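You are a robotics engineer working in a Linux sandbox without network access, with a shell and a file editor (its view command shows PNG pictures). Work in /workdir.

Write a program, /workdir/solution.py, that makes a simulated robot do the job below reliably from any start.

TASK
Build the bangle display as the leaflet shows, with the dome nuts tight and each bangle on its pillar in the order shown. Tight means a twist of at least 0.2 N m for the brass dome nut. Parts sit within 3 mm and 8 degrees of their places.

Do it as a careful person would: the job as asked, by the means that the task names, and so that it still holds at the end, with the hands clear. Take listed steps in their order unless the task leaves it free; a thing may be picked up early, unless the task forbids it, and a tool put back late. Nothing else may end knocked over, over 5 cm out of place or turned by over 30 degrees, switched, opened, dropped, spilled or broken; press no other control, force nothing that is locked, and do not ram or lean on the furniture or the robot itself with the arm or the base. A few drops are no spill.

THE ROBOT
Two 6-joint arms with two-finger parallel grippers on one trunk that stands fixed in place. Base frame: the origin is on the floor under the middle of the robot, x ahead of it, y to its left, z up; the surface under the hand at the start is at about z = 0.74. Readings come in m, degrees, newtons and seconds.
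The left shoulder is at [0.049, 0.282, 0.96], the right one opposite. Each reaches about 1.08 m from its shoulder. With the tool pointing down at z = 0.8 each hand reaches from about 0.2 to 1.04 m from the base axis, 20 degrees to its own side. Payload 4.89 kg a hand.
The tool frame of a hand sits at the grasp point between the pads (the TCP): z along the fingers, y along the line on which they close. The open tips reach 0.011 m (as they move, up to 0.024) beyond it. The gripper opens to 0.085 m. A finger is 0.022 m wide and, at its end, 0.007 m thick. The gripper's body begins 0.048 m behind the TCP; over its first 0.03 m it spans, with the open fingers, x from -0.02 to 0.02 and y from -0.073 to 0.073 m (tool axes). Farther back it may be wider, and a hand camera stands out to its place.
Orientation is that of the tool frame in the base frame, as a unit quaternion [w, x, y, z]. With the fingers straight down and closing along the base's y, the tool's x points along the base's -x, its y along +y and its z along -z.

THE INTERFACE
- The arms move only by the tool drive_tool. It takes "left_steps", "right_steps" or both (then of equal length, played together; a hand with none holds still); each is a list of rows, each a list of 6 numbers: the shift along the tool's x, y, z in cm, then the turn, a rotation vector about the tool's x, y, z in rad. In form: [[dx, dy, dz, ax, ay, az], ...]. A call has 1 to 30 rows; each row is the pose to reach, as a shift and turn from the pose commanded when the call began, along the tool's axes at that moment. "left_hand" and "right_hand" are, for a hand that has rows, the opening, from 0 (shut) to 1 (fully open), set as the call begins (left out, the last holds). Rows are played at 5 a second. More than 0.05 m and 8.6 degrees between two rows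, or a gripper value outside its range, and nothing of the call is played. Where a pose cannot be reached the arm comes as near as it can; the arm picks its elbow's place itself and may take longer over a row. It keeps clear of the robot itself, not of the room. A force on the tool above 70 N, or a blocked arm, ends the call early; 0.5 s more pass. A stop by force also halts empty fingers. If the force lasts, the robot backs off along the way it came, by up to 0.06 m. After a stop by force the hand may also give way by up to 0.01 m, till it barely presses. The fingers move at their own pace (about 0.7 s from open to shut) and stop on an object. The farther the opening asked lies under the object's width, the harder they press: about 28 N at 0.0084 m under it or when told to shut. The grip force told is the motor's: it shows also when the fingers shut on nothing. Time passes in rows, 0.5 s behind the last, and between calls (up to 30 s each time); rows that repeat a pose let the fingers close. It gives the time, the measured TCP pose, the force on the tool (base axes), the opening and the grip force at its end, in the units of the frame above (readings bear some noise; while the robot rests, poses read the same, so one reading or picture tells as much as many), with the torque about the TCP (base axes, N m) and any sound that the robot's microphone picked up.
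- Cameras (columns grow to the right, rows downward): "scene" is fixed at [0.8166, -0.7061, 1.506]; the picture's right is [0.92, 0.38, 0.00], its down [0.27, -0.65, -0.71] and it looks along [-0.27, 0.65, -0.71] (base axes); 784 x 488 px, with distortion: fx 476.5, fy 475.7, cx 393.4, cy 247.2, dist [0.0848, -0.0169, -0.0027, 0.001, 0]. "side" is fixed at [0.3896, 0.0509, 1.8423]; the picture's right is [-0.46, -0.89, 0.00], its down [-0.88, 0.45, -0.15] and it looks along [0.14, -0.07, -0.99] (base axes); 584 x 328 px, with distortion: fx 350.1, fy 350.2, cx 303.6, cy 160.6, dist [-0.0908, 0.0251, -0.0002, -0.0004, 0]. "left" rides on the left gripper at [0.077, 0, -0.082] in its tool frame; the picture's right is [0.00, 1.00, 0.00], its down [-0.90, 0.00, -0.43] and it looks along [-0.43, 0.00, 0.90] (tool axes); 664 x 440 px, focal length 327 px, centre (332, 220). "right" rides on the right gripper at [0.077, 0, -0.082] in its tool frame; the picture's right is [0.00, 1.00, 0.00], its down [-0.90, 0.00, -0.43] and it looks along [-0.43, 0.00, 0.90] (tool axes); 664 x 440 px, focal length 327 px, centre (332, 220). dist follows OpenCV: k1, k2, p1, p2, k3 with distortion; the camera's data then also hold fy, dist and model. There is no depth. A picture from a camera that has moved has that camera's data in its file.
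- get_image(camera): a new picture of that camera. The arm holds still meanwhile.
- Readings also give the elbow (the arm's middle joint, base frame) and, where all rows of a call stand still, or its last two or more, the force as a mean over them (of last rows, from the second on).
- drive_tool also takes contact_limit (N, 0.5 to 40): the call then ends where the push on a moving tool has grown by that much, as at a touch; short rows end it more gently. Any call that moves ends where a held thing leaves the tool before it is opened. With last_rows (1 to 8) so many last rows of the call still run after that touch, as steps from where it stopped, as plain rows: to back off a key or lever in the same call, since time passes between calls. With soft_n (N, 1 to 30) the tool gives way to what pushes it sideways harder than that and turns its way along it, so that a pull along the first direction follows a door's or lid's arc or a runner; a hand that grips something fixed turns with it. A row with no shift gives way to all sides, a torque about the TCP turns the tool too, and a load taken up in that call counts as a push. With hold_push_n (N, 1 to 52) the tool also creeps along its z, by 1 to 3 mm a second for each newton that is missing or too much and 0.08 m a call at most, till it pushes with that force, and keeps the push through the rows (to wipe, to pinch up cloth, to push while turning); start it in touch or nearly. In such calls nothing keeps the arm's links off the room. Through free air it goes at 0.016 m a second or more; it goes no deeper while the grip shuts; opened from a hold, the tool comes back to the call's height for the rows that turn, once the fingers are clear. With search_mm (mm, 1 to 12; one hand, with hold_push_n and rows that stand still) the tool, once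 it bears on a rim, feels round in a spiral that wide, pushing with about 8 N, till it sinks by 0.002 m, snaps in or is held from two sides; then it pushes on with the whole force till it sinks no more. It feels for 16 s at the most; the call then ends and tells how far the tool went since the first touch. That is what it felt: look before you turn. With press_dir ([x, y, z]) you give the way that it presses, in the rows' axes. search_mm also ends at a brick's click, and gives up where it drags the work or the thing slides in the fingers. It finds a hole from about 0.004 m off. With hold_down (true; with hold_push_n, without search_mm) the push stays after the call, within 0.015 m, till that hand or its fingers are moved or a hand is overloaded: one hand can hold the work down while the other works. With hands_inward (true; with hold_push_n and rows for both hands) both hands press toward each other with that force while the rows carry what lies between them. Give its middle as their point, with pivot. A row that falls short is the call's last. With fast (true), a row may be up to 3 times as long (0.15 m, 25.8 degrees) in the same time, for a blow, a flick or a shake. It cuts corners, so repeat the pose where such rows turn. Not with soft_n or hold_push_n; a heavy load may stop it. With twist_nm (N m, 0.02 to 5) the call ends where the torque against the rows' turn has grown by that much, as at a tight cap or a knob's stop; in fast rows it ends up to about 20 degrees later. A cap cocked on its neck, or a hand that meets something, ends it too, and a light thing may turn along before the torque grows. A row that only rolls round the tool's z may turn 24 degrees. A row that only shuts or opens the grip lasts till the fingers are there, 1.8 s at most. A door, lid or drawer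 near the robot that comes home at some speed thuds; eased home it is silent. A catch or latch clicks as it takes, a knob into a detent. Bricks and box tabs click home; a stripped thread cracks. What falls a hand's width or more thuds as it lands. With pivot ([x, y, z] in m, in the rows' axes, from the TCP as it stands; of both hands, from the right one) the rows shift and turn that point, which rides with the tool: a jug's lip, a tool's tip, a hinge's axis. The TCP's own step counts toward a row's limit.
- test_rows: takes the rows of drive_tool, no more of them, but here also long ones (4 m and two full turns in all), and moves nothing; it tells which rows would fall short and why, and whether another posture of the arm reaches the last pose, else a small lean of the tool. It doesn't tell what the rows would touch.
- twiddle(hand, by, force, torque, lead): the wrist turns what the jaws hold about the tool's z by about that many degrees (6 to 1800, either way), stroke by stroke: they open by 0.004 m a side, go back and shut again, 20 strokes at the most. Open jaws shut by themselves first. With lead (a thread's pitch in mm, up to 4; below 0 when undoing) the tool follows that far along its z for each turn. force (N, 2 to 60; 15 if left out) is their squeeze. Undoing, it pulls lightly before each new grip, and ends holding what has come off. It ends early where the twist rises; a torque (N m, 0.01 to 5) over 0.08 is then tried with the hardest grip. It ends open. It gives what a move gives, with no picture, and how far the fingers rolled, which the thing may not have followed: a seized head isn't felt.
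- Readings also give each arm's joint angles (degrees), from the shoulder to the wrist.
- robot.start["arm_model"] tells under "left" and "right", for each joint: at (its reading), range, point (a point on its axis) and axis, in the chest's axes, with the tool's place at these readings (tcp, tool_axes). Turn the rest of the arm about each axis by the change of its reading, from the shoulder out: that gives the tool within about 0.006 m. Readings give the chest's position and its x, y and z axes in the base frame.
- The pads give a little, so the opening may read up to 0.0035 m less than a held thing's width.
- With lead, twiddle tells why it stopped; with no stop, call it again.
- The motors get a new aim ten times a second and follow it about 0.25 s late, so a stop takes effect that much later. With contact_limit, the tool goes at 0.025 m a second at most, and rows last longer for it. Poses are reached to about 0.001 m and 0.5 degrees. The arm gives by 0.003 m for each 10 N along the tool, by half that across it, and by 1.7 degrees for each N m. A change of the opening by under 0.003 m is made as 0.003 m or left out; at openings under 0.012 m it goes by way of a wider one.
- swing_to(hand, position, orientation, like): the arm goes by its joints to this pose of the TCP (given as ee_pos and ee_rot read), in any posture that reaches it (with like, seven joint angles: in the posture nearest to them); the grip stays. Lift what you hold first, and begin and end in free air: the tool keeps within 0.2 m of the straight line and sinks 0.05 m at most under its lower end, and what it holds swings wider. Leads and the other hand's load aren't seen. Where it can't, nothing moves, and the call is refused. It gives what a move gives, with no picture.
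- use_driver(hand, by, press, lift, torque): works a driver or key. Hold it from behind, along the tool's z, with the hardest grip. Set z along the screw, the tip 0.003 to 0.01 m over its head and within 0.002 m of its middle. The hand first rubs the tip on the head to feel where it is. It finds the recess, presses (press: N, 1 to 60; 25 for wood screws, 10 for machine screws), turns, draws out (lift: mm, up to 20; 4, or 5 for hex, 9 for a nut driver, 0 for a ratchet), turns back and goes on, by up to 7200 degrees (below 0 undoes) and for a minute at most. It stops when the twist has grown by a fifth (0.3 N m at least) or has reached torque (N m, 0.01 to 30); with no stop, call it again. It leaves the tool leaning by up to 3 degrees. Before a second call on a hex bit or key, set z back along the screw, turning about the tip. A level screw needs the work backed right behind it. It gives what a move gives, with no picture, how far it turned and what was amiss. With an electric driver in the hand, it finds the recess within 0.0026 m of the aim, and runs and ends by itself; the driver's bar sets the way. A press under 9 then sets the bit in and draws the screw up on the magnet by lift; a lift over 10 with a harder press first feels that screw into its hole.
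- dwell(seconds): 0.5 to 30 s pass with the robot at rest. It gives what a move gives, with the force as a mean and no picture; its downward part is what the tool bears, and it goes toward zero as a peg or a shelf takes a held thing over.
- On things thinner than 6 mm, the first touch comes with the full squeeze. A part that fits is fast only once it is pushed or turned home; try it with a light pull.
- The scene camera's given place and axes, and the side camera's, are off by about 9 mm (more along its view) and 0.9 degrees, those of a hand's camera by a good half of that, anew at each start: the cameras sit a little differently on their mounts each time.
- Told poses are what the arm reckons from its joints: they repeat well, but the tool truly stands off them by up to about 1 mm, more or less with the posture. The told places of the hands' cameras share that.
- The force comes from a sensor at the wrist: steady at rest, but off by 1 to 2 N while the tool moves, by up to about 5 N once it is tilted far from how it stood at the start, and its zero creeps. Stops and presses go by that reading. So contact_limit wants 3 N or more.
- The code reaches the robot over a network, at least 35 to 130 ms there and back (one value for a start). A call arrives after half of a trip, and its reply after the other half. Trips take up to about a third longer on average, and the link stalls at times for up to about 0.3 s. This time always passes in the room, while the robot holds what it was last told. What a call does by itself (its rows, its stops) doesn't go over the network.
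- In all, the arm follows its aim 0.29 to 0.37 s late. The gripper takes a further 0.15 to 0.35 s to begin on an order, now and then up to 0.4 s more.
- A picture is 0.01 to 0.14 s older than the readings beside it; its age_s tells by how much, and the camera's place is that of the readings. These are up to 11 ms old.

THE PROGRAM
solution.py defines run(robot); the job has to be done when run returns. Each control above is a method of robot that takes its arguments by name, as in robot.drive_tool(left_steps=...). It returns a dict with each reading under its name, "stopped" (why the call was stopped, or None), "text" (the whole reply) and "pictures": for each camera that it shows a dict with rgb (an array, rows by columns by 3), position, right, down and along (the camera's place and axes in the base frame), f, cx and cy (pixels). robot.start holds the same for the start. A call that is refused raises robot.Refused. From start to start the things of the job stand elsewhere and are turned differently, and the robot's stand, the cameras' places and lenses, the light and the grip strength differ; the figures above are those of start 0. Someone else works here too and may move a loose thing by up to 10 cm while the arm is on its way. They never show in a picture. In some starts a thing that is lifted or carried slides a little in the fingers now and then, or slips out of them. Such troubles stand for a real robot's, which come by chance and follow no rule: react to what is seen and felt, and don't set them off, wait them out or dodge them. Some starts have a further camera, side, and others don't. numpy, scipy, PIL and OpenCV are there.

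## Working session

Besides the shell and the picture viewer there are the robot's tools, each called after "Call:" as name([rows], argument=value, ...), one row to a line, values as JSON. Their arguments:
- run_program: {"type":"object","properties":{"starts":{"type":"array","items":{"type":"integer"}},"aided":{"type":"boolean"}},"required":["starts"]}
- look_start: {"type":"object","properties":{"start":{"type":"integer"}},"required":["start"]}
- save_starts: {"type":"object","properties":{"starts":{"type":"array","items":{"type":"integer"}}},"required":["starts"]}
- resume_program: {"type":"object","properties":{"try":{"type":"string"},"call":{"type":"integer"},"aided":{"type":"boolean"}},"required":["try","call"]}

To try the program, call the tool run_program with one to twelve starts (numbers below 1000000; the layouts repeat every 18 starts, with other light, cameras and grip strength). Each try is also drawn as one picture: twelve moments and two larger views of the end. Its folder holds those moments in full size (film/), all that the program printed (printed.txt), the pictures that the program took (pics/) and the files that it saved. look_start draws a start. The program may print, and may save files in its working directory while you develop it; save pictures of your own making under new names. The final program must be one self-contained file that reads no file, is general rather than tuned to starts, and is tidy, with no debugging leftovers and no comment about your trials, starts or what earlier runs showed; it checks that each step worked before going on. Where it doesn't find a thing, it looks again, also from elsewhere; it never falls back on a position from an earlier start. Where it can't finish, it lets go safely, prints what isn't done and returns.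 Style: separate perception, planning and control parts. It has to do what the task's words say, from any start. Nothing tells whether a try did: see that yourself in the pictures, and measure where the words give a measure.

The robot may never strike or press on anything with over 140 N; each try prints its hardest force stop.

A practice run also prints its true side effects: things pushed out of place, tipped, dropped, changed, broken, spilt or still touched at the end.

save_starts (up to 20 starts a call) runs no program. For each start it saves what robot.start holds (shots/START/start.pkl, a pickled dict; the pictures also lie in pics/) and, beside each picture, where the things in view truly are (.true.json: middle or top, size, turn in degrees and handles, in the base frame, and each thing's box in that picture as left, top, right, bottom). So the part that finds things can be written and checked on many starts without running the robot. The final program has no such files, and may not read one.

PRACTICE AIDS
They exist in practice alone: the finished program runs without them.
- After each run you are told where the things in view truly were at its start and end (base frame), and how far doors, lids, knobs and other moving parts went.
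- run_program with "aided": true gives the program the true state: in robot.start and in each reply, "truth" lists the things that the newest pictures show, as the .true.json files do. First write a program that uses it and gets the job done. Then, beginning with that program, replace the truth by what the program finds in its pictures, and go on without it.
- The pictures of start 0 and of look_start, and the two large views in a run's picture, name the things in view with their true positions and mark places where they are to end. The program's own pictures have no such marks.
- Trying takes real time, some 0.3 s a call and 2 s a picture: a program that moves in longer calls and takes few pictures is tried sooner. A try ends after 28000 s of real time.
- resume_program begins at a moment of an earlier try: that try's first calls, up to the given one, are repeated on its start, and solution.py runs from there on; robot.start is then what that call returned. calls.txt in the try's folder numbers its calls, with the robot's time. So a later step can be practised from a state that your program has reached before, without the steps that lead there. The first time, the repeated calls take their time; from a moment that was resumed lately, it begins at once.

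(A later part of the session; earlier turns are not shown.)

```bash
cd /workdir && cat src/e_scene.py src/f_plan.py
```

```text
# =====================================================================================
# Perception: what is known of the table
# =====================================================================================

KIT = [(PILLAR, None, 3), (NUT, None, 3), (POST, None, 2), (SIGN, None, 1)] + [
    (BANGLE, colour, 1) for colour in BANGLE_COLOURS]
HOLDER_FLOOR = 0.006


@dataclass(eq=False)
class Thing:
    """A thing in the room. seat is its frame on the base once it is mounted. A lost thing's frame
    only tells where to begin looking for it."""
    shape: Shape
    frame: np.ndarray
    colour: str = None
    seat: np.ndarray = None
    lost: bool = False

    @property
    def name(self):
        return f"{self.colour} {self.shape.name}" if self.colour else self.shape.name

    @property
    def cloud(self):
        return np.vstack([solid.reshape(-1, 3) for solid in self.shape.solids])

    @property
    def top(self):
        return moved(self.frame, self.cloud)[:, 2].max()


def without(view, things, above=0.0, margin=4):
    """A copy of the view in which these things, from a height up, are left out."""
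    view = view.afresh()
    for thing in things:
        pieces = [thing.cloud]
        if thing.shape.hollow:
            sections = thing.shape.solids[0][::3]
            pieces = np.concatenate([sections, np.roll(sections, 1, 0)], 1)
        for piece in np.maximum(moved(thing.frame, pieces), [-np.inf, -np.inf, above]):
            if moved(inverse(view.camera), piece)[:, 2].min() > 0.02:
                view.hide(piece, margin)
    return view


def measure(shape, views, guess, may_have_fallen=False):
    """Fits a part near an upright guess; a bangle's frame is turned to its clasp."""
    fit = seek_standing(shape, views, guess)
    if may_have_fallen:
        falls = [refine_standing(shape, views, guess @ fall, reaches=(16, 8, 4, 2)) for fall in shape.falls]
        likeliest = sorted(falls, key=lambda fall: -fall.support)[:3]
        fit = best_of(fit, [seek_standing(shape, views, fall.frame, step=0.007) for fall in likeliest])
    if shape is BANGLE:
        fit.frame = fit.frame @ turn(z=clasp_turn(views, fit.frame) or 0.0)
    return fit


class Scene:
    def __init__(self):
        self.base = None
        self.parts = []
        self.fixtures = {}

    def things(self, but=None):
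        things = [self.base, *self.parts, *self.fixtures.values()]
        return [thing for thing in things if thing is not None and thing is not but and not thing.lost]

    def loose(self, shape, colour=None):
        return [part for part in self.parts if part.shape is shape and part.colour == colour and part.seat is None]

    def mounted(self):
        return [part for part in self.parts if part.seat is not None]

    def move_base(self, frame):
        self.base.frame = frame
        for part in self.mounted():
            part.frame = frame @ part.seat

    def sightings(self, shape, colour, views, area, but=None, strictness=1.0):
        """Rough frames of such parts in an area, leaving out those that are known already."""
        known = [thing for thing in self.things(but) if thing.shape is shape]
        return [guess @ shift(z=HOLDER_FLOOR * (shape is POST))
                for guess in candidates(shape, views, area, colour, self.base.frame, strictness=strictness)
                if all(apart(guess, part.frame) > 0.02 for part in known)]

    def take_stock(self, views):
        """Adds the parts that are still missing. Tells whether all is found."""
        area = area_around(self.base.frame @ shift(y=0.04), 0.36, 0.58)
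        missing = 0
        for shape, colour, count in KIT:
            wanted = count - len(self.loose(shape, colour))
            guesses = self.sightings(shape, colour, views, area)[:wanted] if wanted else []
            self.parts += [Thing(shape, measure(shape, views, guess).frame, colour) for guess in guesses]
            missing += wanted - len(guesses)
        behind = area_around(self.base.frame @ shift(y=0.28), 0.18, 0.4)
        for frame in candidates(LEAFLET, views, behind, count=1):
            self.fixtures[LEAFLET] = Thing(LEAFLET, frame)
            self.fixtures[WALL] = Thing(WALL, standing(*frame[:3, 3], -90))
        self.note_holder()
        return not missing and LEAFLET in self.fixtures

    def note_holder(self):
        posts = [post.frame[:2, 3] for post in self.loose(POST)]
        if len(posts) == 2 and np.linalg.norm(posts[1] - posts[0]) < 0.07:
            yaw = np.degrees(np.arctan2(*(posts[1] - posts[0])[::-1]))
            self.fixtures[HOLDER] = Thing(HOLDER, standing(*np.mean(posts, 0), TABLE_HEIGHT, yaw))

    def traces(self, part, views, reach):
        """Where within reach of its last place a loose part may be, the likeliest first."""
        area = area_around(part.frame, reach + np.hypot(*part.cloud[:, :2].T).max() + 0.02)
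        return [guess for guess in self.sightings(part.shape, part.colour, views, area, part, strictness=0.55)
                if apart(guess, part.frame) < reach]

    def adopt(self, part, fit):
        """Takes a fit for a loose part's place if it is good enough, else the part is lost."""
        part.lost = fit is None or fit.support < 0.5
        if not part.lost:
            part.frame = fit.frame
            self.note_holder()
        return not part.lost

    def follow(self, part, view):
        """Measures a loose part anew. Tells whether it is still about where it was."""
        if not is_upright(part.frame):
            return self.adopt(part, seek_standing(part.shape, [view], part.frame))
        return self.adopt(part, next((measure(part.shape, [view], guess)
                                      for guess in self.traces(part, [view], 0.03)), None))

    def follow_base(self, views):
        """Fits the base, helped by the studs, nuts and posts on it. Tells whether it is in its place."""
        def clouds(*shapes):
            return tuple(moved(part.seat, part.cloud) for part in self.mounted() if part.shape in shapes)

        tops = clouds(NUT) + tuple(lathe([(0.004, STUD_TOP)], *stud) for stud in STUDS[len(clouds(NUT)):])
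        display = replace(BASE, solids=BASE.solids + clouds(PILLAR, BANGLE), marks=BASE.marks + tops + clouds(POST))
        fit = refine_standing(display, views, self.base.frame)
        if fit.support < 0.7:
            fit = seek_standing(display, views, fit.frame, step=0.007)
        if fit.support > 0.55:
            self.move_base(fit.frame)
        return fit.support > 0.55

    def under(self, frame):
        """The mounted parts on the same stud or hole as a frame."""
        return [part for part in self.mounted() if apart(part.frame, frame) < 0.01]

    def unscreened(self, view, part, frame):
        """The view less what the pillar and the nut within a part at this frame hide of it."""
        top = replace(part, frame=frame).top
        return without(view, [other for other in self.under(frame) if other.top > top], above=top, margin=2)

    def is_seated(self, part, seat, views):
        """Tells whether the views show a part at a seat on the base."""
        goal = self.base.frame @ seat
        views = [self.unscreened(view, part, goal) for view in views]
        fit = refine_standing(part.shape, views, goal, lift=0.001)
        if fit.support < 0.55 or np.linalg.norm(fit.values[:3]) > 0.005:
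            return False
        if part.shape is not BANGLE:
            return True
        tones = np.vstack([tones[shown] for tones, shown in (bangle_tones(view, fit.frame) for view in views)])
        return len(tones) > 0 and np.percentile(likeness(tones, part.colour), 75) > 0.15

    def clutter(self, view, around):
        """Blocks for whatever else the view shows near a frame."""
        known = [thing for thing in self.things() if thing.shape is not WALL and apart(thing.frame, around) < 0.3]
        grid = level_grid(area_around(around, 0.1), 0.004)
        other, seen = level_map([without(view, known)], grid, TABLE_HEIGHT, "any")
        solid = cv2.erode(np.uint8(other * seen > 0.8), np.ones((3, 3), np.uint8))
        return np.reshape([[*cell, TABLE_HEIGHT + 0.06, 1, 0, 0, 0, 0.008]
                           for cell in grid[::2, ::2][solid[::2, ::2] > 0]], (-1, 8))


# =====================================================================================
# Planning: reach and clearance
# =====================================================================================

SIDES = {"left": 1, "right": -1}
WINDING_LIMIT = 168.0
LEAST_SPARE_REACH = 0.012


def shoulder(side):
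    return np.array([0.06, 0.42 * SIDES[side], 0.96])


def wrist(side, frame):
    """The wrist's corners at a tool frame, from the hand to the forearm, and the arm's heading."""
    along = frame[:3, 2]
    outer = frame[:3, 3] - 0.242 * along
    x, y, _ = outer - shoulder(side)
    yaw = np.degrees(np.arctan2(y, x) + SIDES[side] * np.arcsin(0.134 / max(np.hypot(x, y), 0.2)))
    link = np.array([*-along[2] * heading(yaw), along[:2] @ heading(yaw)])
    inner = outer - 0.1 * link / np.linalg.norm(link)
    return np.array([outer, inner, inner + [*0.134 * heading(yaw + 90 * SIDES[side]), 0]]), yaw


def stretch(side, frame):
    """How much reach the arm has to spare at a tool frame, and the yaw that leaves its wrist unwound."""
    corners, yaw = wrist(side, frame)
    return 0.817 - np.linalg.norm(corners[-1] - shoulder(side)), yaw


def leaned(side, pose):
    """The pose, leaned away from the shoulder as far as the arm needs to reach it."""
    pose = np.array(pose, float)
    outward = pose[:2] - shoulder(side)[:2]
    for _ in range(120):
        if stretch(side, tool_frame(pose))[0] >= LEAST_SPARE_REACH:
            break
        pose[4:] += 0.5 * outward / np.linalg.norm(outward)
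    return pose


def hand_points(opening):
    """Points on the undersides of fingers, palm, body, camera and wrist, in the tool's frame."""
    sections = finger_sections(opening)
    rims = np.concatenate([sections, (sections + np.roll(sections, 1, 2)) / 2], 2)
    fingers = [rims[:, :-1] * (1 - share) + rims[:, 1:] * share for share in (0, 1 / 3, 2 / 3)]
    half_span = sections[1, -1, 2, 1]
    palm = [[x, y, PALM] for x in np.linspace(-0.02, 0.02, 5) for y in np.linspace(-half_span, half_span, 15)]
    camera = [[x, y, z] for x in np.linspace(0.03, 0.11, 8) for y in np.linspace(-0.035, 0.035, 7)
              for z in (-0.065, -0.13) if z > -0.1 or x > 0.1 or abs(y) > 0.03]
    body = lathe([(0.03, -0.075), (0.045, -0.075), (0.048, -0.12), (0.05, -0.16),
                  (0.065, -0.19), (0.075, -0.24)], count=20)
    return np.vstack([np.reshape(part, (-1, 3)) for part in (fingers, palm, camera, body)])


def blocks_of(things):
    """The room that things take, as rows of (x, y, top, cos, sin, half length, half width, rounding)."""
    return np.reshape([[*moved(thing.frame, [x, y, top]), *heading(yaw_of(thing.frame)), *size]
                       for thing in things for x, y, *size, top in thing.shape.blocks], (-1, 8))


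def clearance(points, blocks):
    """The least distance from points to blocks, which reach from the table up to their tops."""
    x, y, top, cos, sin, half_length, half_width, rounding = np.float32(blocks).T
    points = np.float32(points)[..., None]
    dx, dy = points[:, 0] - x, points[:, 1] - y
    level = np.hypot(np.maximum(np.abs(dx * cos + dy * sin) - half_length, 0),
                     np.maximum(np.abs(dy * cos - dx * sin) - half_width, 0)) - rounding
    return np.min(np.hypot(np.maximum(level, 0), np.maximum(points[:, 2] - top, 0)), initial=1.0)


def viewpoint(side, spot, yaw, least_height, blocks):
    """The pose from which the hand's camera sees a spot of the table, clear of the blocks."""
    for height in least_height + np.arange(0, 0.15, 0.02):
        level = np.asarray(spot)[:2] + (0.077 - 0.27 * height) * heading(yaw)
        pose = leaned(side, [*level, TABLE_HEIGHT + height - 0.082, yaw, 0, 0])
        if clearance(moved(tool_frame(pose), hand_points(FULL_OPENING)), blocks) > 0.03:
            return pose
    return None


# =====================================================================================
# Planning: grasps
# =====================================================================================

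@dataclass(frozen=True)
class Hold:
    """How a part is handled: the height of the grip on it, how far the tips reach past the grip,
    its width there, the opening to approach with, how far it slides down onto its seat, and the
    last part of that way, which it also slides by itself."""
    height: float
    depth: float
    width: float
    opening: float
    entry: float
    slack: float


BANGLE_RELEASE = 0.025          # over the board; any lower, the palm would meet the dome nut
HOLDS = {
    PILLAR: Hold(0.030, 0.012, 0.050, 0.066, STUD_TOP - BOARD_TOP, 0.015),
    NUT: Hold(0.007, 0.004, 0.0276, 0.041, 0.007, 0.0035),
    BANGLE: Hold(0.0055, 0.004, 0.068, 0.082, PILLAR_HEIGHT + NUT_HEIGHT - BANGLE_RELEASE, 0.018),
    POST: Hold(0.1285, 0.019, 0.014, 0.030, SPIGOT, 0.006),
    SIGN: Hold(0.032, 0.016, 0.018, 0.034, SPIGOT, 0.004),
}
# To tip a part up: the hand's turn, and its lean before and after. The camera limits one of them.
TIPPINGS = ((0, 30, -45), (0, 15, -60), (0, 15, -45), (0, 0, -60), (180, 45, -30), (180, 30, -30))
LOOK_RISE = 0.09
OVERRUN = 0.004                 # how far past its goal a part is lowered if nothing is felt


def release_frame(shape, seat):
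    """Where on the base a part is lowered to. A bangle is let go just short of the one below it,
    as pressing would squeeze that one out of its place."""
    drop = max(BOARD_TOP + BANGLE_RELEASE - seat[2, 3], OVERRUN + 0.002)
    return shift(z=drop) @ seat if shape is BANGLE else seat


def grip_frame(shape, spin, tilt, along=0.0, cant=0.0):
    """The tool's frame in a part's frame: spun about the part's axis and tilted about the line on
    which the fingers close. On a flat part the grip moves toward the tips' lower corners. The sign
    may also be taken along its length, and by a canted hand, which rocks it as the fingers close."""
    hold = HOLDS[shape]
    cornerward = 0.0003 * np.clip(tilt, -20, 20) * (hold.height < 0.01)
    depth = hold.depth * (1 - min(abs(tilt), 20) / 45)
    return (turn(z=spin) @ shift(along, 0, hold.height) @ turn(x=cant) @ FINGERS_DOWN @ turn(y=tilt)
            @ shift(cornerward, 0, depth - fingertip(hold.width)))


def rate(side, frame, rise, points, blocks, clutter=()):
    """The pose for a tool frame, and its cost; the hand must also be able to rise straight from it."""
    spare, unwound = stretch(side, frame)
    spare = min(spare, stretch(side, shift(z=rise) @ frame)[0])
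    pose = tool_pose(frame, unwound)
    winding = abs(pose[3] - unwound) / WINDING_LIMIT
    if spare < LEAST_SPARE_REACH or winding > 1:
        return pose, np.inf
    hand = moved(frame, points)
    room = min(clearance(hand, blocks), hand[points[:, 2] <= PALM, 2].min() - TABLE_HEIGHT)
    if room < 0.002:
        return pose, np.inf
    crowding = max(1 - clearance(hand, clutter) / 0.015, 0) if len(clutter) else 0
    return pose, 0.04 / min(room, 0.025) + 0.03 / min(spare, 0.06) - 0.5 * min(spare, 0.3) + winding ** 4 + 3 * crowding


def blocks_beside(things, goal):
    """The blocks of all things but those onto which a part is put at its goal."""
    return blocks_of([thing for thing in things if thing.seat is None or apart(thing.frame, goal) > 0.01])


@dataclass
class Grasp:
    """The arm, its poses at both ends of the way, and the part's frame in the tool's frame."""
    side: str
    pick: np.ndarray
    place: np.ndarray
    in_hand: np.ndarray
    cost: float


def plan_grasp(thing, goal, others, clutter, poses):
    """The best way for one of the arms, which stand at poses, to take a thing to its goal, or None."""
    shape, hold = thing.shape, HOLDS[thing.shape]
    points = hand_points(hold.opening)
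    at_pick, at_place = blocks_of(others), blocks_beside(others, goal)
    if shape is SIGN:
        spins, alongs, cants = np.array([0.0, 180.0]), (0, -0.02, 0.02, -0.04, 0.04), (0, -4, 4, -8, 8)
    else:
        spins, alongs, cants = np.arange(0, 360, 7.5), (0,), (0,)
    if shape is BANGLE:
        spins = spins[np.abs(wrapped(spins, 180)) <= 52.5]
    best = None
    for tilts in ((0,), (-6, 6), (-12, 12), (-18, 18), (-26, 26)):
        for side, tilt, along, cant in itertools.product(poses, tilts, alongs, cants):
            base_cost = abs(tilt) / 6 + abs(along) / 0.015 + abs(cant) / 3
            base_cost += 1.0 * (np.linalg.norm(poses[side][:2] - thing.frame[:2, 3]) > 0.1)
            if best and best.cost < base_cost + 3.9:
                continue
            picks, pick_costs = map(np.array, zip(*(
                rate(side, thing.frame @ grip_frame(shape, spin, tilt, along, cant), 0.04, points, at_pick, clutter)
                for spin in spins)))
            places, place_costs = map(np.array, zip(*(
                rate(side, goal @ grip_frame(shape, spin, tilt, along), hold.entry + 0.01, points, at_place)
                for spin in spins)))
            costs = (base_cost + (pick_costs + np.abs(picks[:, 3] - poses[side][3]) / 150)[:, None]
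                     + place_costs + np.abs(picks[:, 3:4] - places[:, 3]) / 300)
            if shape is BANGLE:
                costs[~np.eye(len(spins), dtype=bool)] = np.inf
            i, j = np.unravel_index(costs.argmin(), costs.shape)
            if costs[i, j] < (best.cost if best else np.inf):
                best = Grasp(side, picks[i], places[j], inverse(grip_frame(shape, spins[i], tilt, along)), costs[i, j])
    return best


def plan_righting(thing, others, clutter, poses):
    """The best way to tip a fallen part up where it lies, or None. The hand takes it leaning toward
    its foot and sets it down leaning the other way, so nearly upright that it settles by itself."""
    hold, axis = HOLDS[thing.shape], thing.frame[:3, 2]
    points, blocks = hand_points(hold.opening), blocks_of(others)
    middle = moved(thing.frame, [0, 0, thing.shape.middle])

    def leaning(side, way, flip, lean):
        frame = tool_frame([*middle, way + flip, *lean * heading(way)]) @ shift(z=0.005 - fingertip(hold.width))
        corners = wrist(side, frame)[0]
        pose, cost = rate(side, frame, 0.04, points, blocks, clutter)
        has_room = min(clearance(corners, blocks), corners[:, 2].min() - TABLE_HEIGHT) > 0.09
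        return pose, cost + abs(lean) / 30 if has_room else np.inf

    on_head = axis[2] < -0.7
    ways = range(0, 360, 30) if on_head else [np.degrees(np.arctan2(-axis[1], -axis[0]))]
    best = None
    for side, way, (flip, first, second) in itertools.product(poses, ways, TIPPINGS):
        pick, cost = leaning(side, way, flip, first)
        cost += (np.linalg.norm(poses[side][:2] - middle[:2]) > 0.1) + (first - second < 75) * (20 if on_head else 3)
        for swing in range(0, 360, 30) if cost < np.inf else ():
            place, more = leaning(side, way + swing, flip, second)
            total = cost + more + abs(pick[3] - place[3]) / 100
            if total < (best.cost if best else np.inf):
                best = Grasp(side, pick, place, inverse(tool_frame(pick)) @ thing.frame, total)
    return best


def aligned(tool, in_hand, goal, symmetry):
    """The tool frame nearest to this one that holds a part upright at its goal. symmetry is the
    turn after which the part looks the same, or None for a round one."""
    part = tool @ in_hand
    axis = part[:3, 2]
    upright = turn(*np.degrees(np.cross(axis, [0, 0, 1])) / np.sinc(np.arccos(min(axis[2], 1)) / np.pi))
    spin = wrapped(yaw_of(goal) - yaw_of(upright @ part), symmetry) if symmetry else 0.0
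    return shift(*goal[:3, 3]) @ turn(z=spin) @ upright @ shift(*-part[:3, 3]) @ tool


def winding_side(base, stud):
    """The arm that winds a nut: the one at whose end of the base it is, else the one with more reach."""
    if abs(stud[1, 3] - base[1, 3]) > 0.03:
        return "left" if stud[1, 3] > base[1, 3] else "right"
    return max(SIDES, key=lambda side: stretch(side, stud @ FINGERS_DOWN)[0])


def plan_steadying(side, base, stud, others):
    """The pose in which shut fingers press on their own end of the board, leaning clear of the
    hand that winds the nut at stud."""
    points, blocks = hand_points(0.0), blocks_of([other for other in others if other.shape is not BASE])
    ends = moved(base, [[x, 0.035, BOARD_TOP] for x in (-0.137, 0.137)])
    tip = ends[np.argmax(ends[:, 1] * SIDES[side])]
    inward = np.degrees(np.arctan2(*(stud[:2, 3] - tip[:2])[::-1]))
    options = []
    for lean, way, yaw in itertools.product((10, 20, 30), (-45, -20, 0, 20, 45), range(0, 360, 15)):
        frame = tool_frame([*tip, yaw, *lean * heading(inward + way)]) @ shift(z=-fingertip(0.0))
        pose, cost = rate(side, frame, 0.03, points, blocks)
        hand = moved(frame, points[points[:, 2] <= PALM])
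        gap = np.linalg.norm(hand[:, :2] - stud[:2, 3], axis=1).min() - 0.117
        if gap > 0.008 and cost < np.inf:
            options.append((cost + lean / 10 + 0.08 / min(gap, 0.05), pose))
    return min(options, key=lambda option: option[0])[1] if options else None


# =====================================================================================
# Planning: paths
# =====================================================================================

def route(side, start, goal, points, blocks, margin, lowest):
    """The corners of a way up, across and down on which the points (hand and load) keep a margin
    from the blocks and stay above lowest. It climbs no higher and no sooner than it has to."""
    def at(pose, height):
        return np.r_[pose[:2], height, pose[3:]]

    def is_free(pose, height):
        cloud = moved(tool_frame(leaned(side, at(pose, height))), points)
        return cloud[:, 2].min() > lowest and clearance(cloud, blocks) > margin

    def least_height(poses, floor):
        return next((height for height in np.arange(floor, 1.3, 0.005)
                     if all(is_free(pose, height) for pose in poses)), 1.3)

    across = np.linspace(start, goal, int(row_count(start, at(goal, start[2]), 0.015)) + 3)
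    low = least_height(across[:1], start[2])
    high = least_height(across, max(low, goal[2]))
    low_leg = list(itertools.takewhile(lambda pose: is_free(pose, low), across))
    if len(low_leg) < 4 or high < low + 0.02:
        return [at(start, high), at(goal, high), goal]
    return [at(start, low), at(low_leg[-1], low), at(low_leg[-1], high), at(goal, high), goal]


def row_count(a, b, length=0.045, angle=8.0):
    """How many rows of the greatest length and angle lie between two poses."""
    return max(np.linalg.norm(b[:3] - a[:3]) / length, (abs(b[3] - a[3]) + np.hypot(*(b - a)[4:])) / angle)


def glide(side, start, corners):
    """Rows from corner to corner that start and end each leg gently and stay within reach."""
    rows, last = [], start
    for corner in corners:
        if row_count(start, corner) < 0.002:
            continue
        count = int(np.ceil(row_count(start, corner))) + 2
        speeds = np.minimum(np.minimum(np.arange(1, count + 1), np.arange(count, 0, -1)), 3)
        for share in np.cumsum(speeds) / speeds.sum():
            row = leaned(side, start + (corner - start) * share)
            rows += list(np.linspace(last, row, int(row_count(last, row, 0.047, 8.3)) + 2)[1:])
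            last = row
        start = corner
    return rows + [last]
```

```bash
cd /workdir && cat src/g_arm.py
```

```text
# =====================================================================================
# Control: one arm
# =====================================================================================

class Trouble(Exception):
    """A step did not go as planned."""


class Impasse(Trouble):
    """A step can't be done, so that trying again is of no use."""


class Arm:
    """pose and frame are where the tool is measured to be; aim is the pose that it was told.
    They differ by a fraction of a millimetre that comes out anew with each move."""

    def __init__(self, robot, side):
        self.robot, self.side = robot, side
        self.eye = Eye()
        self.held = self.in_hand = self.taken_at = None
        self.note(robot.start)
        self.aim = self.pose

    def note(self, reply):
        def reading(name):
            return reply[f"{self.side}_{name}"]

        told = shift(*reading("ee_pos"))
        told[:3, :3] = Rotation.from_quat(np.roll(reading("ee_rot"), -1)).as_matrix()
        joints = reading("joint angles")
        self.frame = self.eye.datum @ told
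        self.pose = tool_pose(self.frame, (joints[6] - joints[0]) * SIDES[self.side])
        self.opening = reading("opening")
        self.force = np.array(reading("ft_force"))
        self.twist = reading("ft_torque")[2]

    def move_datum(self, offset):
        self.eye.datum = shift(*offset) @ self.eye.datum
        self.frame = shift(*offset) @ self.frame
        self.pose, self.aim = (pose + np.r_[offset, 0, 0, 0] for pose in (self.pose, self.aim))

    def drive(self, rows, **options):
        """One call of the robot. Keeps track of the aim and gives the reason of a stop, if any."""
        steps = inverse(tool_frame(self.aim)) @ [tool_frame(row) for row in rows]
        options[f"{self.side}_steps"] = [
            np.r_[step[:3, 3] * 100, Rotation.from_matrix(step[:3, :3]).as_rotvec()].tolist() for step in steps]
        reply = self.robot.drive_tool(**options)
        self.note(reply)
        before, self.aim = self.aim, np.array(rows[-1])
        way = self.aim - before
        if reply["stopped"] and "contact_limit" in options and way[:3].any():
            self.aim = before + way * ((self.pose - before)[:3] @ way[:3]) / (way[:3] @ way[:3])
        if row_count(self.pose, self.aim, 0.0025, 1.5) > 1 or (reply["stopped"] and "contact_limit" not in options):
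            self.aim = self.pose
        elif np.linalg.norm(way[:3]) > 0.02:
            self.aim = self.aim + 0.3 * (self.pose - self.aim)
        return reply["stopped"]

    def play(self, rows, opening=None, **options):
        """Drives through poses. Tells whether a touch or twist that was asked for ended them."""
        if opening is not None:
            options[f"{self.side}_hand"] = float(np.clip(opening / FULL_OPENING, 0, 1))
        for first in range(0, len(rows), 30):
            stopped = self.drive(rows[first:first + 30], **options)
            if self.held:
                self.check_load(stopped)
            if stopped and "asked" in stopped:
                return True
            if stopped:
                raise Trouble(stopped)
        return False

    def check_load(self, stopped):
        if "left the tool" in (stopped or "") or self.opening < HOLDS[self.held.shape].width - 0.005:
            part, self.held = self.held, None
            part.frame, part.lost = self.frame @ self.in_hand, True
            raise Trouble(f"the {part.name} slipped out of the fingers")

    def go(self, *corners, opening=None):
        for _ in range(3):
            rows = glide(self.side, self.aim, corners)
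            self.play(rows, opening)
            if row_count(self.pose, rows[-1], 0.0025, 1.5) < 1:
                return
            corners = corners[-1:]
        raise Trouble(f"the {self.side} arm fell short")

    def creep(self, pose, limit=5.0, step=0.004):
        """Goes straight toward a pose until something is touched. Tells whether it was."""
        count = min(int(row_count(self.aim, pose, step, 2.0)) + 1, 30)
        rows = [leaned(self.side, row) for row in np.linspace(self.aim, pose, count + 1)[1:]]
        return self.play(rows, contact_limit=limit)

    def roll(self, pose, step, **options):
        return self.play(np.linspace(self.aim, pose, int(abs(pose[3] - self.aim[3]) / step) + 2)[1:], **options)

    def centre(self, point, target):
        """Brings a point of the tool's frame over a target, by small hops until one lands well."""
        for gain in (1.0, 0.3, 0.3, 0.3, 0.3, 0.3, 0.3):
            miss = target - moved(self.frame, point)
            if np.hypot(miss[0], miss[1]) < 0.00033 and abs(miss[2]) < 0.001:
                break
            aim = self.aim + gain * np.r_[miss, 0, 0, 0]
            self.play([raised(aim, 0.004), raised(aim, 0.002), aim])

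    def rise(self, height):
        self.go(raised(self.aim, height))

    def set_fingers(self, opening):
        self.play([self.aim], opening)

    def rest(self, seconds=0.5):
        self.note(self.robot.dwell(seconds=seconds))

    def look(self):
        return View(self.robot.get_image(camera=self.side)["pictures"][self.side], self.eye, self.opening)

    def points(self, opening=None):
        """The hand and its load as points in the tool's frame."""
        points = hand_points(max(self.opening, opening or 0))
        return np.vstack([points, moved(self.in_hand, self.held.cloud[::3])]) if self.held else points

    def load_frame(self):
        return self.frame @ self.in_hand
```

```bash
cd /workdir && cat src/h_job.py
```

```text
# =====================================================================================
# Control: the steps of the job
# =====================================================================================

SYMMETRY = {BANGLE: 360.0, SIGN: 180.0}
NUT_RISE = 0.007                # over its pillar, where the thread begins
HOVER = 0.025
# Where to try, along and across the pads, when a part lands on the rim of its seat.
NUDGES = 0.001 * np.array([(0, 0), (0, 0), (1, 0), (-1, 0), (0, 1), (0, -1), (2, 0), (-2, 0),
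                           (1.3, 1.3), (-1.3, -1.3), (1.3, -1.3), (-1.3, 1.3), (3, 0), (-3, 0)])


def parking(side):
    return np.array([0.42, 0.58 * SIDES[side], 1.08, 0, 0, 0])


class Job:
    def __init__(self, robot):
        self.arms = {side: Arm(robot, side) for side in SIDES}
        self.scene = Scene()

    # ---- moving about

    def travel(self, arm, goal, opening=None):
        """Takes the hand over all that is in the way. An empty hand keeps higher than the posts."""
        blocks = blocks_of(self.scene.things(but=arm.held))
        if row_count(arm.aim * [1, 1, 0, 1, 1, 1], goal * [1, 1, 0, 1, 1, 1], 0.03, 45) < 1:
            margin, lowest = 0.004, 0.0
        else:
            margin, lowest = (0.02, TABLE_HEIGHT + 0.028) if arm.held else (0.03, TABLE_HEIGHT + 0.19)
        arm.go(*route(arm.side, arm.aim, goal, arm.points(opening), blocks, margin, lowest), opening=opening)

    def park(self, arm):
        if np.linalg.norm(arm.pose[:3] - parking(arm.side)[:3]) > 0.02:
            self.travel(arm, parking(arm.side))

    def other(self, arm):
        return next(other for other in self.arms.values() if other is not arm)

    def use(self, side):
        """An arm, with the other one out of its way."""
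        self.park(self.other(self.arms[side]))
        return self.arms[side]

    def nearer_arm(self, spot):
        return self.use("left" if spot[1] > 0 else "right")

    def views_of(self, arm, spot, yaws=(0,), height=0.42):
        """Pictures of a spot, from those of the sides where there is room."""
        views = []
        for yaw in yaws:
            pose = viewpoint(arm.side, spot, yaw, height, blocks_of(self.scene.things()))
            if pose is not None:
                self.travel(arm, pose, FULL_OPENING)
                views.append(arm.look())
        return views

    def views_around(self, frame, height):
        return self.views_of(self.nearer_arm(frame[:2, 3]), frame[:2, 3], (80, 0, -80), height)

    def persist(self, step, *arguments, tries=3):
        """Tries a step until it works, freeing the hands after each failure."""
        for _ in range(tries - 1):
            try:
                return step(*arguments)
            except Impasse:
                raise
            except Trouble as trouble:
                print(f"Trying again: {trouble}.")
                self.free_hands()
        return step(*arguments)

    def free_hands(self):
        for arm in self.arms.values():
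            if arm.held:
                self.put_back(arm)
            elif arm.pose[2] < TABLE_HEIGHT + 0.2:
                arm.set_fingers(arm.opening + 0.005)
                arm.rise(0.05)

    # ---- getting to know the table

    def locate_base(self):
        for spot in ((0.62, 0.1), (0.62, -0.15), (0.8, -0.1), (0.8, 0.15), (0.5, 0.3), (0.5, -0.3)):
            frame = find_base(self.views_of(self.nearer_arm(spot), spot))
            if frame is not None:
                self.scene.base = self.scene.base or Thing(BASE, frame)
                self.scene.base.lost = False
                self.scene.move_base(frame)
                return
        raise Trouble("the base is not to be seen")

    def feel_height(self, arm):
        """Touches the board with shut fingers to set the arm's datum. Gives the views on the way."""
        spot = moved(self.scene.base.frame, [-0.135 * SIDES[arm.side], 0.025, BOARD_TOP + fingertip(0.0)])
        touch = leaned(arm.side, [*spot, 0, 0, 0])
        self.travel(arm, raised(touch, 0.19), opening=0.0)
        views = [arm.look()]
        arm.go(raised(touch, 0.1))
        if arm.creep(raised(touch, 0.014), step=0.005):
            raise Trouble("something is in the way over the board")
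        views.append(arm.look())
        if not arm.creep(raised(touch, -0.012), limit=4.0, step=0.002):
            raise Trouble("the board was not felt")
        arm.rest()
        lowest = moved(arm.frame, finger_sections(0.0))[..., 2].min() + 0.0003 * max(arm.force[2], 0)
        arm.move_datum([0, 0, TABLE_HEIGHT + BOARD_TOP - lowest])
        arm.go(raised(touch, 0.19))
        return views

    def prepare(self, arm):
        """Looks over the arm's half of the table and calibrates its camera on the base."""
        side, middle = SIDES[arm.side], self.scene.base.frame[:2, 3]
        views = [view for offset in ((-0.07, 0.24 * side), (0.17, 0.24 * side), (0.17, 0.04 * side))
                 for view in self.views_of(arm, middle + offset)]
        views += self.views_of(arm, middle, side * np.array([90, 0, -90, -150]), 0.34)
        views += self.feel_height(arm)
        fit = calibrate(arm.eye, views, self.scene.base.frame)
        if fit.support < 0.8:
            raise Trouble(f"the {arm.side} camera could not be calibrated")
        offset = self.scene.base.frame[:3, 3] - fit.frame[:3, 3]
        if arm.side == "left":
            self.scene.move_base(fit.frame)
        elif np.linalg.norm(offset) < 0.006:
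            arm.move_datum(offset)
        else:
            raise Trouble("the hands do not see the base in the same place")
        return [view.afresh() for view in views]

    def look_around(self):
        """Views of the whole table from the sides."""
        middle = self.scene.base.frame[:2, 3]
        return [view for side, sign in SIDES.items()
                for x, y, yaw in ((-0.15, 0.1, 70), (-0.12, 0.38, 70), (0.15, 0.35, 50), (0.2, 0.05, -50))
                for view in self.views_of(self.use(side), middle + [x, y * sign], [yaw * sign])]

    def survey(self):
        self.scene = Scene()
        self.locate_base()
        views = [view for side in SIDES for view in self.prepare(self.use(side))]
        if not self.scene.take_stock(views) and not self.scene.take_stock(views + self.look_around()):
            raise Trouble("not all parts are to be seen")

    # ---- taking a part

    def search(self, part):
        """Looks for a lost part around its last place, then all over the table."""
        others = [thing for thing in self.scene.parts if thing is not part and not thing.lost]
        views = self.views_around(part.frame, 0.4)
        for reach in (0.13, 0.3, 0.6):
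            if reach > 0.3:
                views += self.look_around()
            for guess in self.scene.traces(part, [without(view, others, margin=1) for view in views], reach)[:3]:
                if self.scene.adopt(part, measure(part.shape, self.views_around(guess, 0.26), guess, True)):
                    return
        raise Impasse(f"the {part.name} is not to be found")

    def plan(self, part, goal, clutter=()):
        others, poses = self.scene.things(but=part), {side: arm.pose for side, arm in self.arms.items()}
        if is_upright(part.frame):
            grasp = plan_grasp(part, goal, others, clutter, poses)
        else:
            grasp = plan_righting(part, others, clutter, poses)
        if grasp is None:
            part.lost = True
            raise Trouble(f"there is no way to take the {part.name} to its place")
        return grasp

    def approach(self, part, goal):
        """Brings a hand over the part as it is seen from there. Gives the grasp."""
        if part.lost:
            self.search(part)
        grasp = self.plan(part, goal)
        for leeway in (25, 60, 360, 360):
            arm = self.use(grasp.side)
            self.travel(arm, raised(grasp.pick, LOOK_RISE), HOLDS[part.shape].opening)
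            view = arm.look()
            if not self.scene.follow(part, view):
                break
            before, grasp = grasp, self.plan(part, goal, self.scene.clutter(view, part.frame))
            if grasp.side == arm.side and row_count(before.pick, grasp.pick, 0.015, leeway) < 1:
                self.travel(arm, raised(grasp.pick, LOOK_RISE))
                return grasp
        raise Trouble(f"the {part.name} is not where it was")

    def take(self, part, goal):
        """Grips a part so that it can be brought to its goal. Gives the grasp."""
        grasp = self.approach(part, goal)
        arm, hold = self.arms[grasp.side], HOLDS[part.shape]
        if arm.creep(grasp.pick):
            raise Trouble(f"the fingers met something on the way to the {part.name}")
        fit = seek_standing(part.shape, [arm.look()], part.frame)
        if fit.support < 0.45 or apart(fit.frame, part.frame) > 0.007:
            raise Trouble(f"the {part.name} is not between the fingers")
        if apart(fit.frame, part.frame) > 0.0007:
            arm.play([arm.aim + np.r_[fit.frame[:3, 3] - part.frame[:3, 3], 0, 0, 0]])
        part.frame = fit.frame
        arm.set_fingers(max(hold.width - 0.009, 0))
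        if abs(arm.opening - hold.width) > 0.003:
            arm.set_fingers(hold.opening)
            raise Trouble(f"the fingers did not close well on the {part.name}")
        arm.held, arm.in_hand, arm.taken_at = part, grasp.in_hand, (arm.frame, arm.pose[3], part.frame)
        return grasp

    def let_go(self, arm):
        part, arm.held = arm.held, None
        part.frame = arm.frame @ arm.in_hand
        arm.set_fingers(HOLDS[part.shape].opening)
        arm.rise(LOOK_RISE)

    def set_down(self, arm, pose):
        """Lowers the held part till it touches the table, and lets it settle there."""
        part = arm.held
        try:
            self.travel(arm, raised(pose, 0.03))
            arm.creep(raised(pose, -OVERRUN), step=0.001)
        except Trouble as trouble:
            print(f"While setting the {part.name} down: {trouble}.")
        if arm.held:
            self.let_go(arm)
        part.lost = True

    def put_back(self, arm):
        tool, yaw, home = arm.taken_at
        self.set_down(arm, tool_pose(aligned(tool, arm.in_hand, home, None) if is_upright(home) else tool, yaw))

    # ---- putting a part on the base

    def sight_load(self, arm):
        """Measures the held part in a new picture. Gives that picture."""
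        part, view = arm.held, arm.look()
        fit = fit_in_hand(part.shape, self.scene.unscreened(view, part, view.tool @ arm.in_hand),
                          arm.in_hand, [0, 0, HOLDS[part.shape].height])
        if fit.support < 0.55:
            raise Trouble(f"the {part.name} is not to be made out in the hand")
        arm.in_hand, part.frame = fit.frame, view.tool @ fit.frame
        return view

    def sight_seat(self, arm, seat):
        """Measures the held part and the base in one picture. Gives the pose that seats the part."""
        part, hold = arm.held, HOLDS[arm.held.shape]
        view = self.sight_load(arm)
        if part.shape is BANGLE:
            arm.in_hand = arm.in_hand @ turn(z=clasp_turn([view], part.frame, 16) or 0.0)
        if not self.scene.follow_base([without(view, [part])]):
            self.scene.base.lost = True
            raise Trouble("the base is not in its place")
        goal = self.scene.base.frame @ seat
        frame = aligned(arm.frame, arm.in_hand, goal, SYMMETRY.get(part.shape))
        if clearance(moved(frame, hand_points(hold.opening)), blocks_beside(self.scene.things(but=part), goal)) < 0.001:
            raise Trouble(f"the {part.name} has slid too far in the fingers")
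        return tool_pose(frame, arm.pose[3])

    def line_up(self, arm, seat):
        """Brings the held part upright just over its seat; a post stays beside its black hole."""
        shape = arm.held.shape
        for _ in range(5):
            hover = raised(self.sight_seat(arm, seat), HOLDS[shape].entry + 0.005)
            hover[:3] += 0.013 * arm.frame[:3, 1] * (shape is POST)
            if row_count(arm.pose, hover, 0.003, 1.5) < 1:
                return
            if row_count(arm.pose, np.r_[hover[:2], arm.pose[2], hover[3:]], 0.015, 4.0) > 1:
                arm.go(raised(arm.aim, max(hover[2] + 0.015 - arm.aim[2], 0)), raised(hover, 0.015))
            elif arm.creep(hover):
                arm.rise(0.01)
        raise Trouble(f"the {arm.held.name} could not be lined up")

    def lower(self, arm, seat):
        """Lowers the held part onto its seat, trying all round if it lands on the rim."""
        part, hold = arm.held, HOLDS[arm.held.shape]
        for nudge in NUDGES:
            self.line_up(arm, seat)
            target = (self.scene.base.frame @ seat)[:3, 3]
            arm.centre(arm.in_hand[:3, 3], target + arm.frame[:3, :2] @ nudge + [0, 0, hold.entry + 0.003])
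            gap = hold.entry + 0.003
            for limit in (5.0, 12.0):
                arm.creep(raised(arm.aim, -gap - OVERRUN), limit, step=0.001)
                self.sight_load(arm)
                gap = part.frame[2, 3] - target[2]
                if gap < hold.slack:
                    return
                if gap > hold.entry - 0.005:
                    break
            arm.rise(max(hold.entry + 0.005 - gap, 0.005))
        raise Trouble(f"the {part.name} does not go onto its seat")

    def bring(self, part, seat):
        """Takes a loose part to a seat on the base and looks whether it stays there."""
        release = release_frame(part.shape, seat)
        grasp = self.take(part, self.scene.base.frame @ release)
        arm = self.arms[grasp.side]
        if not is_upright(part.frame):
            self.set_down(arm, grasp.place)
            raise Trouble(f"the {part.name} had toppled")
        self.travel(arm, raised(grasp.place, HOLDS[part.shape].entry + HOVER))
        self.lower(arm, release)
        self.let_go(arm)
        part.lost = not self.scene.is_seated(part, seat, [arm.look()])
        if part.lost:
            raise Trouble(f"the {part.name} is not seen on its seat")

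    def mount(self, part, seat):
        """Brings a part to its seat, unless it was lost over the seat and has fallen into place."""
        if self.scene.base.lost:
            self.locate_base()
        goal = self.scene.base.frame @ seat
        if not (part.lost and apart(part.frame, goal) < 0.04
                and self.scene.is_seated(part, seat, self.views_around(goal, 0.26))):
            self.bring(part, seat)
        part.seat, part.frame, part.lost = seat, self.scene.base.frame @ seat, False

    # ---- tightening a nut

    def steady_base(self, arm, nut):
        """Presses the board down with one hand, so that it doesn't turn with the nut."""
        pose = plan_steadying(arm.side, self.scene.base.frame, nut.frame, self.scene.things())
        if pose is None:
            raise Trouble("there is no room to steady the base")
        self.travel(arm, raised(pose, 0.03), opening=0.0)
        arm.creep(raised(pose, -0.006), limit=4.0, step=0.002)
        if abs(arm.pose[2] - pose[2]) > 0.008:
            raise Trouble("the fingers did not come down on the board")
        down = (arm.frame[:3, :3].T @ [0, 0, -1]).tolist()
        arm.play([arm.aim] * 8, hold_push_n=16, hold_down=True, press_dir=down)
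        if arm.force[2] < 8:
            raise Trouble("the board is not held down")

    def grip_pose(self, arm, nut, winding):
        frame = nut.frame @ grip_frame(NUT, 0, 0)
        return np.r_[frame[:3, 3], stretch(arm.side, frame)[1] + winding, 0, 0]

    def stroke(self, arm, nut):
        """Winds the nut down by one turn of the wrist. Tells whether it began to bear."""
        start = self.grip_pose(arm, nut, 160)
        arm.roll(start, 23)
        arm.set_fingers(HOLDS[NUT].width - 0.008)
        sink = min(NUT_PITCH * 320 / 360, nut.seat[2, 3] - BOARD_TOP - PILLAR_HEIGHT)
        bears = arm.roll(raised(self.grip_pose(arm, nut, -160), -sink), 23, twist_nm=0.12)
        fall = shift(z=-sink * (start[3] - arm.pose[3]) / 320)
        nut.seat, nut.frame = fall @ nut.seat, fall @ nut.frame
        arm.set_fingers(HOLDS[NUT].opening - 0.004)
        return bears

    def final_twist(self, arm, nut):
        """Turns the nut on slowly with the hardest grip. Gives the greatest twist that it held."""
        arm.roll(self.grip_pose(arm, nut, 60), 23)
        arm.rest()
        unloaded, twists = arm.twist, []
        arm.set_fingers(0.0)
        while len(twists) < 16 and max(twists, default=0) < TIGHT + 0.09:
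            arm.roll(arm.aim - [0, 0, 0, 3, 0, 0], 1.6)
            twists.append(arm.twist - unloaded)
        arm.set_fingers(HOLDS[NUT].opening - 0.004)
        return max(twists)

    def tighten(self, nut):
        arm = self.arms[winding_side(self.scene.base.frame, nut.frame)]
        helper = self.other(arm)
        self.park(arm)
        self.steady_base(helper, nut)
        self.travel(arm, raised(self.grip_pose(arm, nut, 160), 0.04), HOLDS[NUT].opening)
        fit = seek_standing(NUT, [arm.look()], nut.frame)
        if fit.support < 0.5:
            raise Trouble("a dome nut is not on its stud")
        nut.frame = fit.frame
        if arm.creep(self.grip_pose(arm, nut, 160)):
            raise Trouble("the fingers met something on the way to a dome nut")
        for _ in range(12):
            if self.stroke(arm, nut) and self.final_twist(arm, nut) > TIGHT + 0.04:
                break
        else:
            raise Trouble("a dome nut does not get tight")
        nut.seat[2, 3] = BOARD_TOP + PILLAR_HEIGHT
        arm.rise(LOOK_RISE)
        self.park(arm)
        helper.rise(0.04)

    # ---- the leaflet's steps

    def add(self, shape, seat, colour=None):
        """Mounts the leftmost loose part of a kind, as the seats are filled from left to right."""
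        part = max(self.scene.loose(shape, colour), key=lambda part: part.frame[1, 3])
        self.persist(self.mount, part, seat, tries=8)

    def tighten_on(self, stud):
        on_stud = self.scene.under(self.scene.base.frame @ shift(*stud))
        self.persist(self.tighten, next(part for part in on_stud if part.shape is NUT))

    def steps(self):
        """The job as a list of (words, function, arguments), in the leaflet's order."""
        places = list(zip(("left", "middle", "right"), STUDS))
        steps = [("find the parts", self.persist, [self.survey])]
        steps += [(f"set the {place} pillar", self.add, [PILLAR, standing(*stud, BOARD_TOP)])
                  for place, stud in places]
        steps += [(f"set the {place} dome nut", self.add, [NUT, standing(*stud, BOARD_TOP + PILLAR_HEIGHT + NUT_RISE)])
                  for place, stud in places]
        steps += [(f"tighten the {place} dome nut", self.tighten_on, [stud]) for place, stud in places]
        steps += [(f"put on the {colour} bangle", self.add,
                   [BANGLE, standing(*stud, BOARD_TOP + level * BANGLE_HEIGHT, CLASP_YAWS[level]), colour])
                  for level, colours in enumerate(LAYERS) for stud, colour in zip(STUDS, colours)]
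        steps += [(f"set the {place} post", self.add, [POST, standing(*hole, BOARD_TOP - SPIGOT)])
                  for place, hole in zip(("left", "right"), POST_HOLES)]
        sign_seat = standing(0, POST_HOLES[0][1], BOARD_TOP + POST_LENGTH - 2 * SPIGOT)
        return steps + [("set the header sign", self.add, [SIGN, sign_seat])]

    def withdraw(self):
        self.free_hands()
        for arm in sorted(self.arms.values(), key=lambda arm: -arm.pose[2]):
            self.park(arm)


def run(robot):
    job = Job(robot)
    steps = job.steps()
    try:
        while steps:
            _, function, arguments = steps[0]
            function(*arguments)
            steps.pop(0)
    except (Trouble, robot.Refused) as trouble:
        print(f"Stopped: {trouble}. Not done: {', '.join(words for words, _, _ in steps)}.")
    try:
        job.withdraw()
    except (Trouble, robot.Refused) as trouble:
        print(f"The hands could not be parked: {trouble}.")
```

Call:
resume_program(try="023_start0", call=170, aided=true)

```text
start 0: the program ran to its end; ended at 630 s after 71 calls; force stops 0; side effects: none; picture: runs/024_start0/film.png
truly, at the start (base frame, m): oak display base middle [0.62, 0.019, 0.789], turned -93.0 degrees; cream velvet pillar middle [0.485, -0.192, 0.771], turned -142.0 degrees; cream velvet pillar middle [0.592, -0.232, 0.771], turned -173.0 degrees; cream velvet pillar middle [0.826, -0.171, 0.771], turned -76.0 degrees; black display bangle middle [0.718, 0.373, 0.745], turned -136.0 degrees; tan display bangle middle [0.71, -0.265, 0.745], turned -170.0 degrees; red display bangle middle [0.426, 0.157, 0.745], turned -115.0 degrees; brown studded display bangle middle [0.529, -0.335, 0.745], turned -123.0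 degrees; pink glitter display bangle middle [0.755, 0.26, 0.745], turned -108.0 degrees; silver glitter display bangle middle [0.578, 0.382, 0.745], turned 6.0 degrees; blue display bangle middle [0.576, 0.261, 0.745], turned -149.0 degrees; green display bangle middle [0.444, 0.397, 0.745], turned 158.0 degrees; purple display bangle middle [0.636, -0.37, 0.745], turned -75.0 degrees; black sign post middle [0.752, -0.109, 0.827], turned -108.0 degrees; black sign post middle [0.735, -0.16, 0.827], turned -108.0 degrees; header sign middle [0.777, 0.073, 0.765], turned 131.0 degrees
truly, at the end (base frame, m): oak display base middle [0.619, 0.019, 0.789], turned -93.0 degrees; cream velvet pillar middle [0.602, 0.019, 0.793], turned -55.0 degrees; cream velvet pillar middle [0.597, -0.081, 0.793], turned -175.0 degrees; cream velvet pillar middle [0.608, 0.119, 0.793], turned -80.0 degrees; black display bangle middle [0.718, 0.373, 0.745], turned -136.0 degrees; tan display bangle middle [0.71, -0.265, 0.745], turned -170.0 degrees; red display bangle middle [0.426, 0.157, 0.745], turned -115.0 degrees; brown studded display bangle middle [0.529, -0.335, 0.745], turned -123.0 degrees; pink glitter display bangle middle [0.755, 0.26, 0.745], turned -108.0 degrees; silver glitter display bangle middle [0.578, 0.382, 0.745], turned 6.0 degrees; blue display bangle middle [0.576, 0.261, 0.745], turned -149.0 degrees; green display bangle middle [0.444, 0.397, 0.745], turned 158.0 degrees; purple display bangle middle [0.636, -0.37, 0.745], turned -75.0 degrees; black sign post middle [0.752, -0.109, 0.827], turned -108.0 degrees; black sign post middle [0.735, -0.16, 0.827], turned -108.0 degrees; header sign middle [0.777, 0.073, 0.765], turned 131.0 degrees
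Trying again: dropped on purpose.
Trying again: the pillar had toppled.
Trying again: the dome nut had toppled.
Traceback (most recent call last):
  File "/workdir/dev/sab.py", line 21, in add
    try: g=j.take(part,None); j.set_down(j.arms[g.side],g.place)
           ~~~~~~^^^^^^^^^^^
  File "solution.py", line 1430, in take
    grasp = self.approach(part, goal)
  File "solution.py", line 1417, in approach
    arm = self.use(grasp.side)
                   ^^^^^^^^^^
AttributeError: 'NoneType' object has no attribute 'side'
calls 241 t 629.6 cpu 35
```

```bash
cd /workdir && grep -E "SAB|measure|found|!!|creep|plan|cand|SEAT" runs/024_start0/trace.txt | cut -c1-220 | tail -50; ls runs/024_start0/pics | tail -20
```

```text
 117  276.8   measure pillar 1 sup 0.85/129 [418.2 -78.8 740.   -0. ] axis [0. 0. 1.]
 117  276.8 plan right [418.2 -78.8 779.1  -0.    0.    0. ] [604.5  20.3 801.1  -3.4   0.    0. ] 6.5 clutter 225
 119  285.5   creep False [-0.   0.   0.5] z 779.6 F [ 0.1  0.1 -0.3]
 124  293.0   creep False [-0.5 -0.3 -0. ] z 883.2 F [ 0.5  0.2 -0.3]
 129  303.9   creep True [0.2 0.2 3.4] z 801.6 F [0.1 0.  0.6]
 133  307.2   SEAT pillar True
 133  307.2 SAB pillar []
 133  307.2 plan right [ 592.5 -232.5  779.1    0.     0.     0. ] [598.4 -80.1 801.1  -2.9   0.    0. ] 7.0 clutter 
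 135  311.9 cand pillar [[591.5, -231.5, 740.0]]
 135  311.9   measure pillar 1 sup 0.92/133 [ 593.  -232.4  740.     0. ] axis [0. 0. 1.]
 135  311.9 plan right [ 593.  -232.4  779.1    0.     0.     0. ] [598.4 -80.1 801.1  -2.9   0.    0. ] 5.9 clutter 0
 137  319.3   creep False [ 0.  -0.1 -0.3] z 778.8 F [0.2 0.1 0.3]
 142  327.8   creep False [ 0.3  0.5 -0.3] z 881.7 F [ 0.2  0.1 -0.2]
 147  338.8   creep True [0.2 0.2 3.5] z 800.9 F [0.2 0.1 0.1]
 151  342.0   SEAT pillar True
 151  342.0 SAB dome nut [('lay', 100)]
 154  382.8 cand dome nut [[468.8, 46.8, 740.0], [462.8, -17.2, 740.0]]
 154  382.8   measure dome nut 1 sup 1.00/44 [468.1  46.4 740.   -0. ] axis [0. 0. 1.]
 156  390.4   creep False [ 1.   0.6 -0.4] z 765.0 F [-1.2  0.9  0. ]
 161  405.3   creep True [ 0.1 -0.   9.4] z 773.8 F [-0.4  0.5 -0.1]
 163  408.3 !! search dome nut [464.2  35.5 754.4 176.8]
 170  424.5 cand dome nut [[468.4, 51.7, 740.0]]
 176  470.8   measure dome nut 3 sup 0.87/114 [465.   42.4 753.8  68.7] axis [0.36 0.93 0.  ]
 176  470.8 found [465.   42.4 753.8  68.7]
 176  470.8 plan left [473.2  63.3 767.2  68.7 -16.4 -41.9] [469.7  41.5 770.2  98.7  -4.5  29.7] 7.3 clutter 
 179  480.4 plan left [472.8  63.4 767.2  69.  -16.1 -42. ] [469.4  41.5 770.2  99.   -4.7  29.6] 7.9 clutter 46
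 181  488.1   creep False [ 0.2 -0.4  0.4] z 767.6 F [-1.1  1.6  0.1]
 185  501.6   creep True [ 0.1 -0.2  2.3] z 768.5 F [ 0.5 -1.1 -1. ]
 187  504.8 !! free the dome nut had toppled
 189  507.8 !! search dome nut [468.4  48.3 743.4  98.7]
 195  520.0 cand dome nut [[468.6, 50.5, 740.0]]
 201  536.5   measure dome nut 3 sup 0.91/114 [468.8  50.7 740.    0. ] axis [0. 0. 1.]
 201  536.5 found [468.8  50.7 740.    0. ]
 201  536.5 plan left [468.8  50.7 766.9 -82.5   0.    0. ] [609.  119.2 857.9 -77.9   0.    0. ] 4.8 clutter 
 203  539.4 cand dome nut [[469.0, 50.9, 740.0], [465.0, -13.1, 740.0]]
 203  539.4   measure dome nut 1 sup 0.96/47 [469.   50.9 740.    0. ] axis [0. 0. 1.]
 203  539.4 plan left [469.   50.9 766.9 -60.    0.    0. ] [609.  119.2 857.9 -62.9   0.    0. ] 4.9 clutter 75
 205  547.1   creep False [-0.1  0.4 -0.1] z 766.8 F [ 0.4 -0.1  0. ]
 210  554.8   creep False [-0.2  0.5 -0.5] z 871.4 F [ 0.1 -0.3 -0.6]
 213  559.6   creep True [-0.4  0.6  3.2] z 858.5 F [-0.7  0.8  0.3]
 217  562.8   SEAT dome nut True
 217  562.8 SAB dome nut [('lay', -60), ('lay', 0)]
 220  573.7 cand dome nut [[464.8, -18.9, 740.0], [510.8, -10.9, 740.0]]
 220  573.7   measure dome nut 1 sup 0.98/58 [513.3  -9.  740.   -0. ] axis [0. 0. 1.]
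 222  581.4   creep False [-0.7  0.4  1.3] z 769.7 F [ 0.7 -1.   0.4]
 227  596.4   creep True [-0.3 -0.1  8.6] z 770.0 F [ 2.1 -1.1 -0.8]
 229  599.4 !! search dome nut [524.8  -9.  753.7 114. ]
 235  613.1 cand dome nut [[515.0, -16.8, 740.0]]
 241  629.6   measure dome nut 3 sup 0.85/115 [ 522.6  -15.5  753.8 -177.3] axis [-1.   -0.05  0.  ]
 241  629.6 found [ 522.6  -15.5  753.8 -177.3]
255_left.json
255_left.png
258_left.json
258_left.png
261_right.json
261_right.png
265_right.json
265_right.png
273_right.json
273_right.png
276_right.json
276_right.png
278_right.json
278_right.png
280_right.json
280_right.png
282_right.json
282_right.png
284_right.json
284_right.png
```

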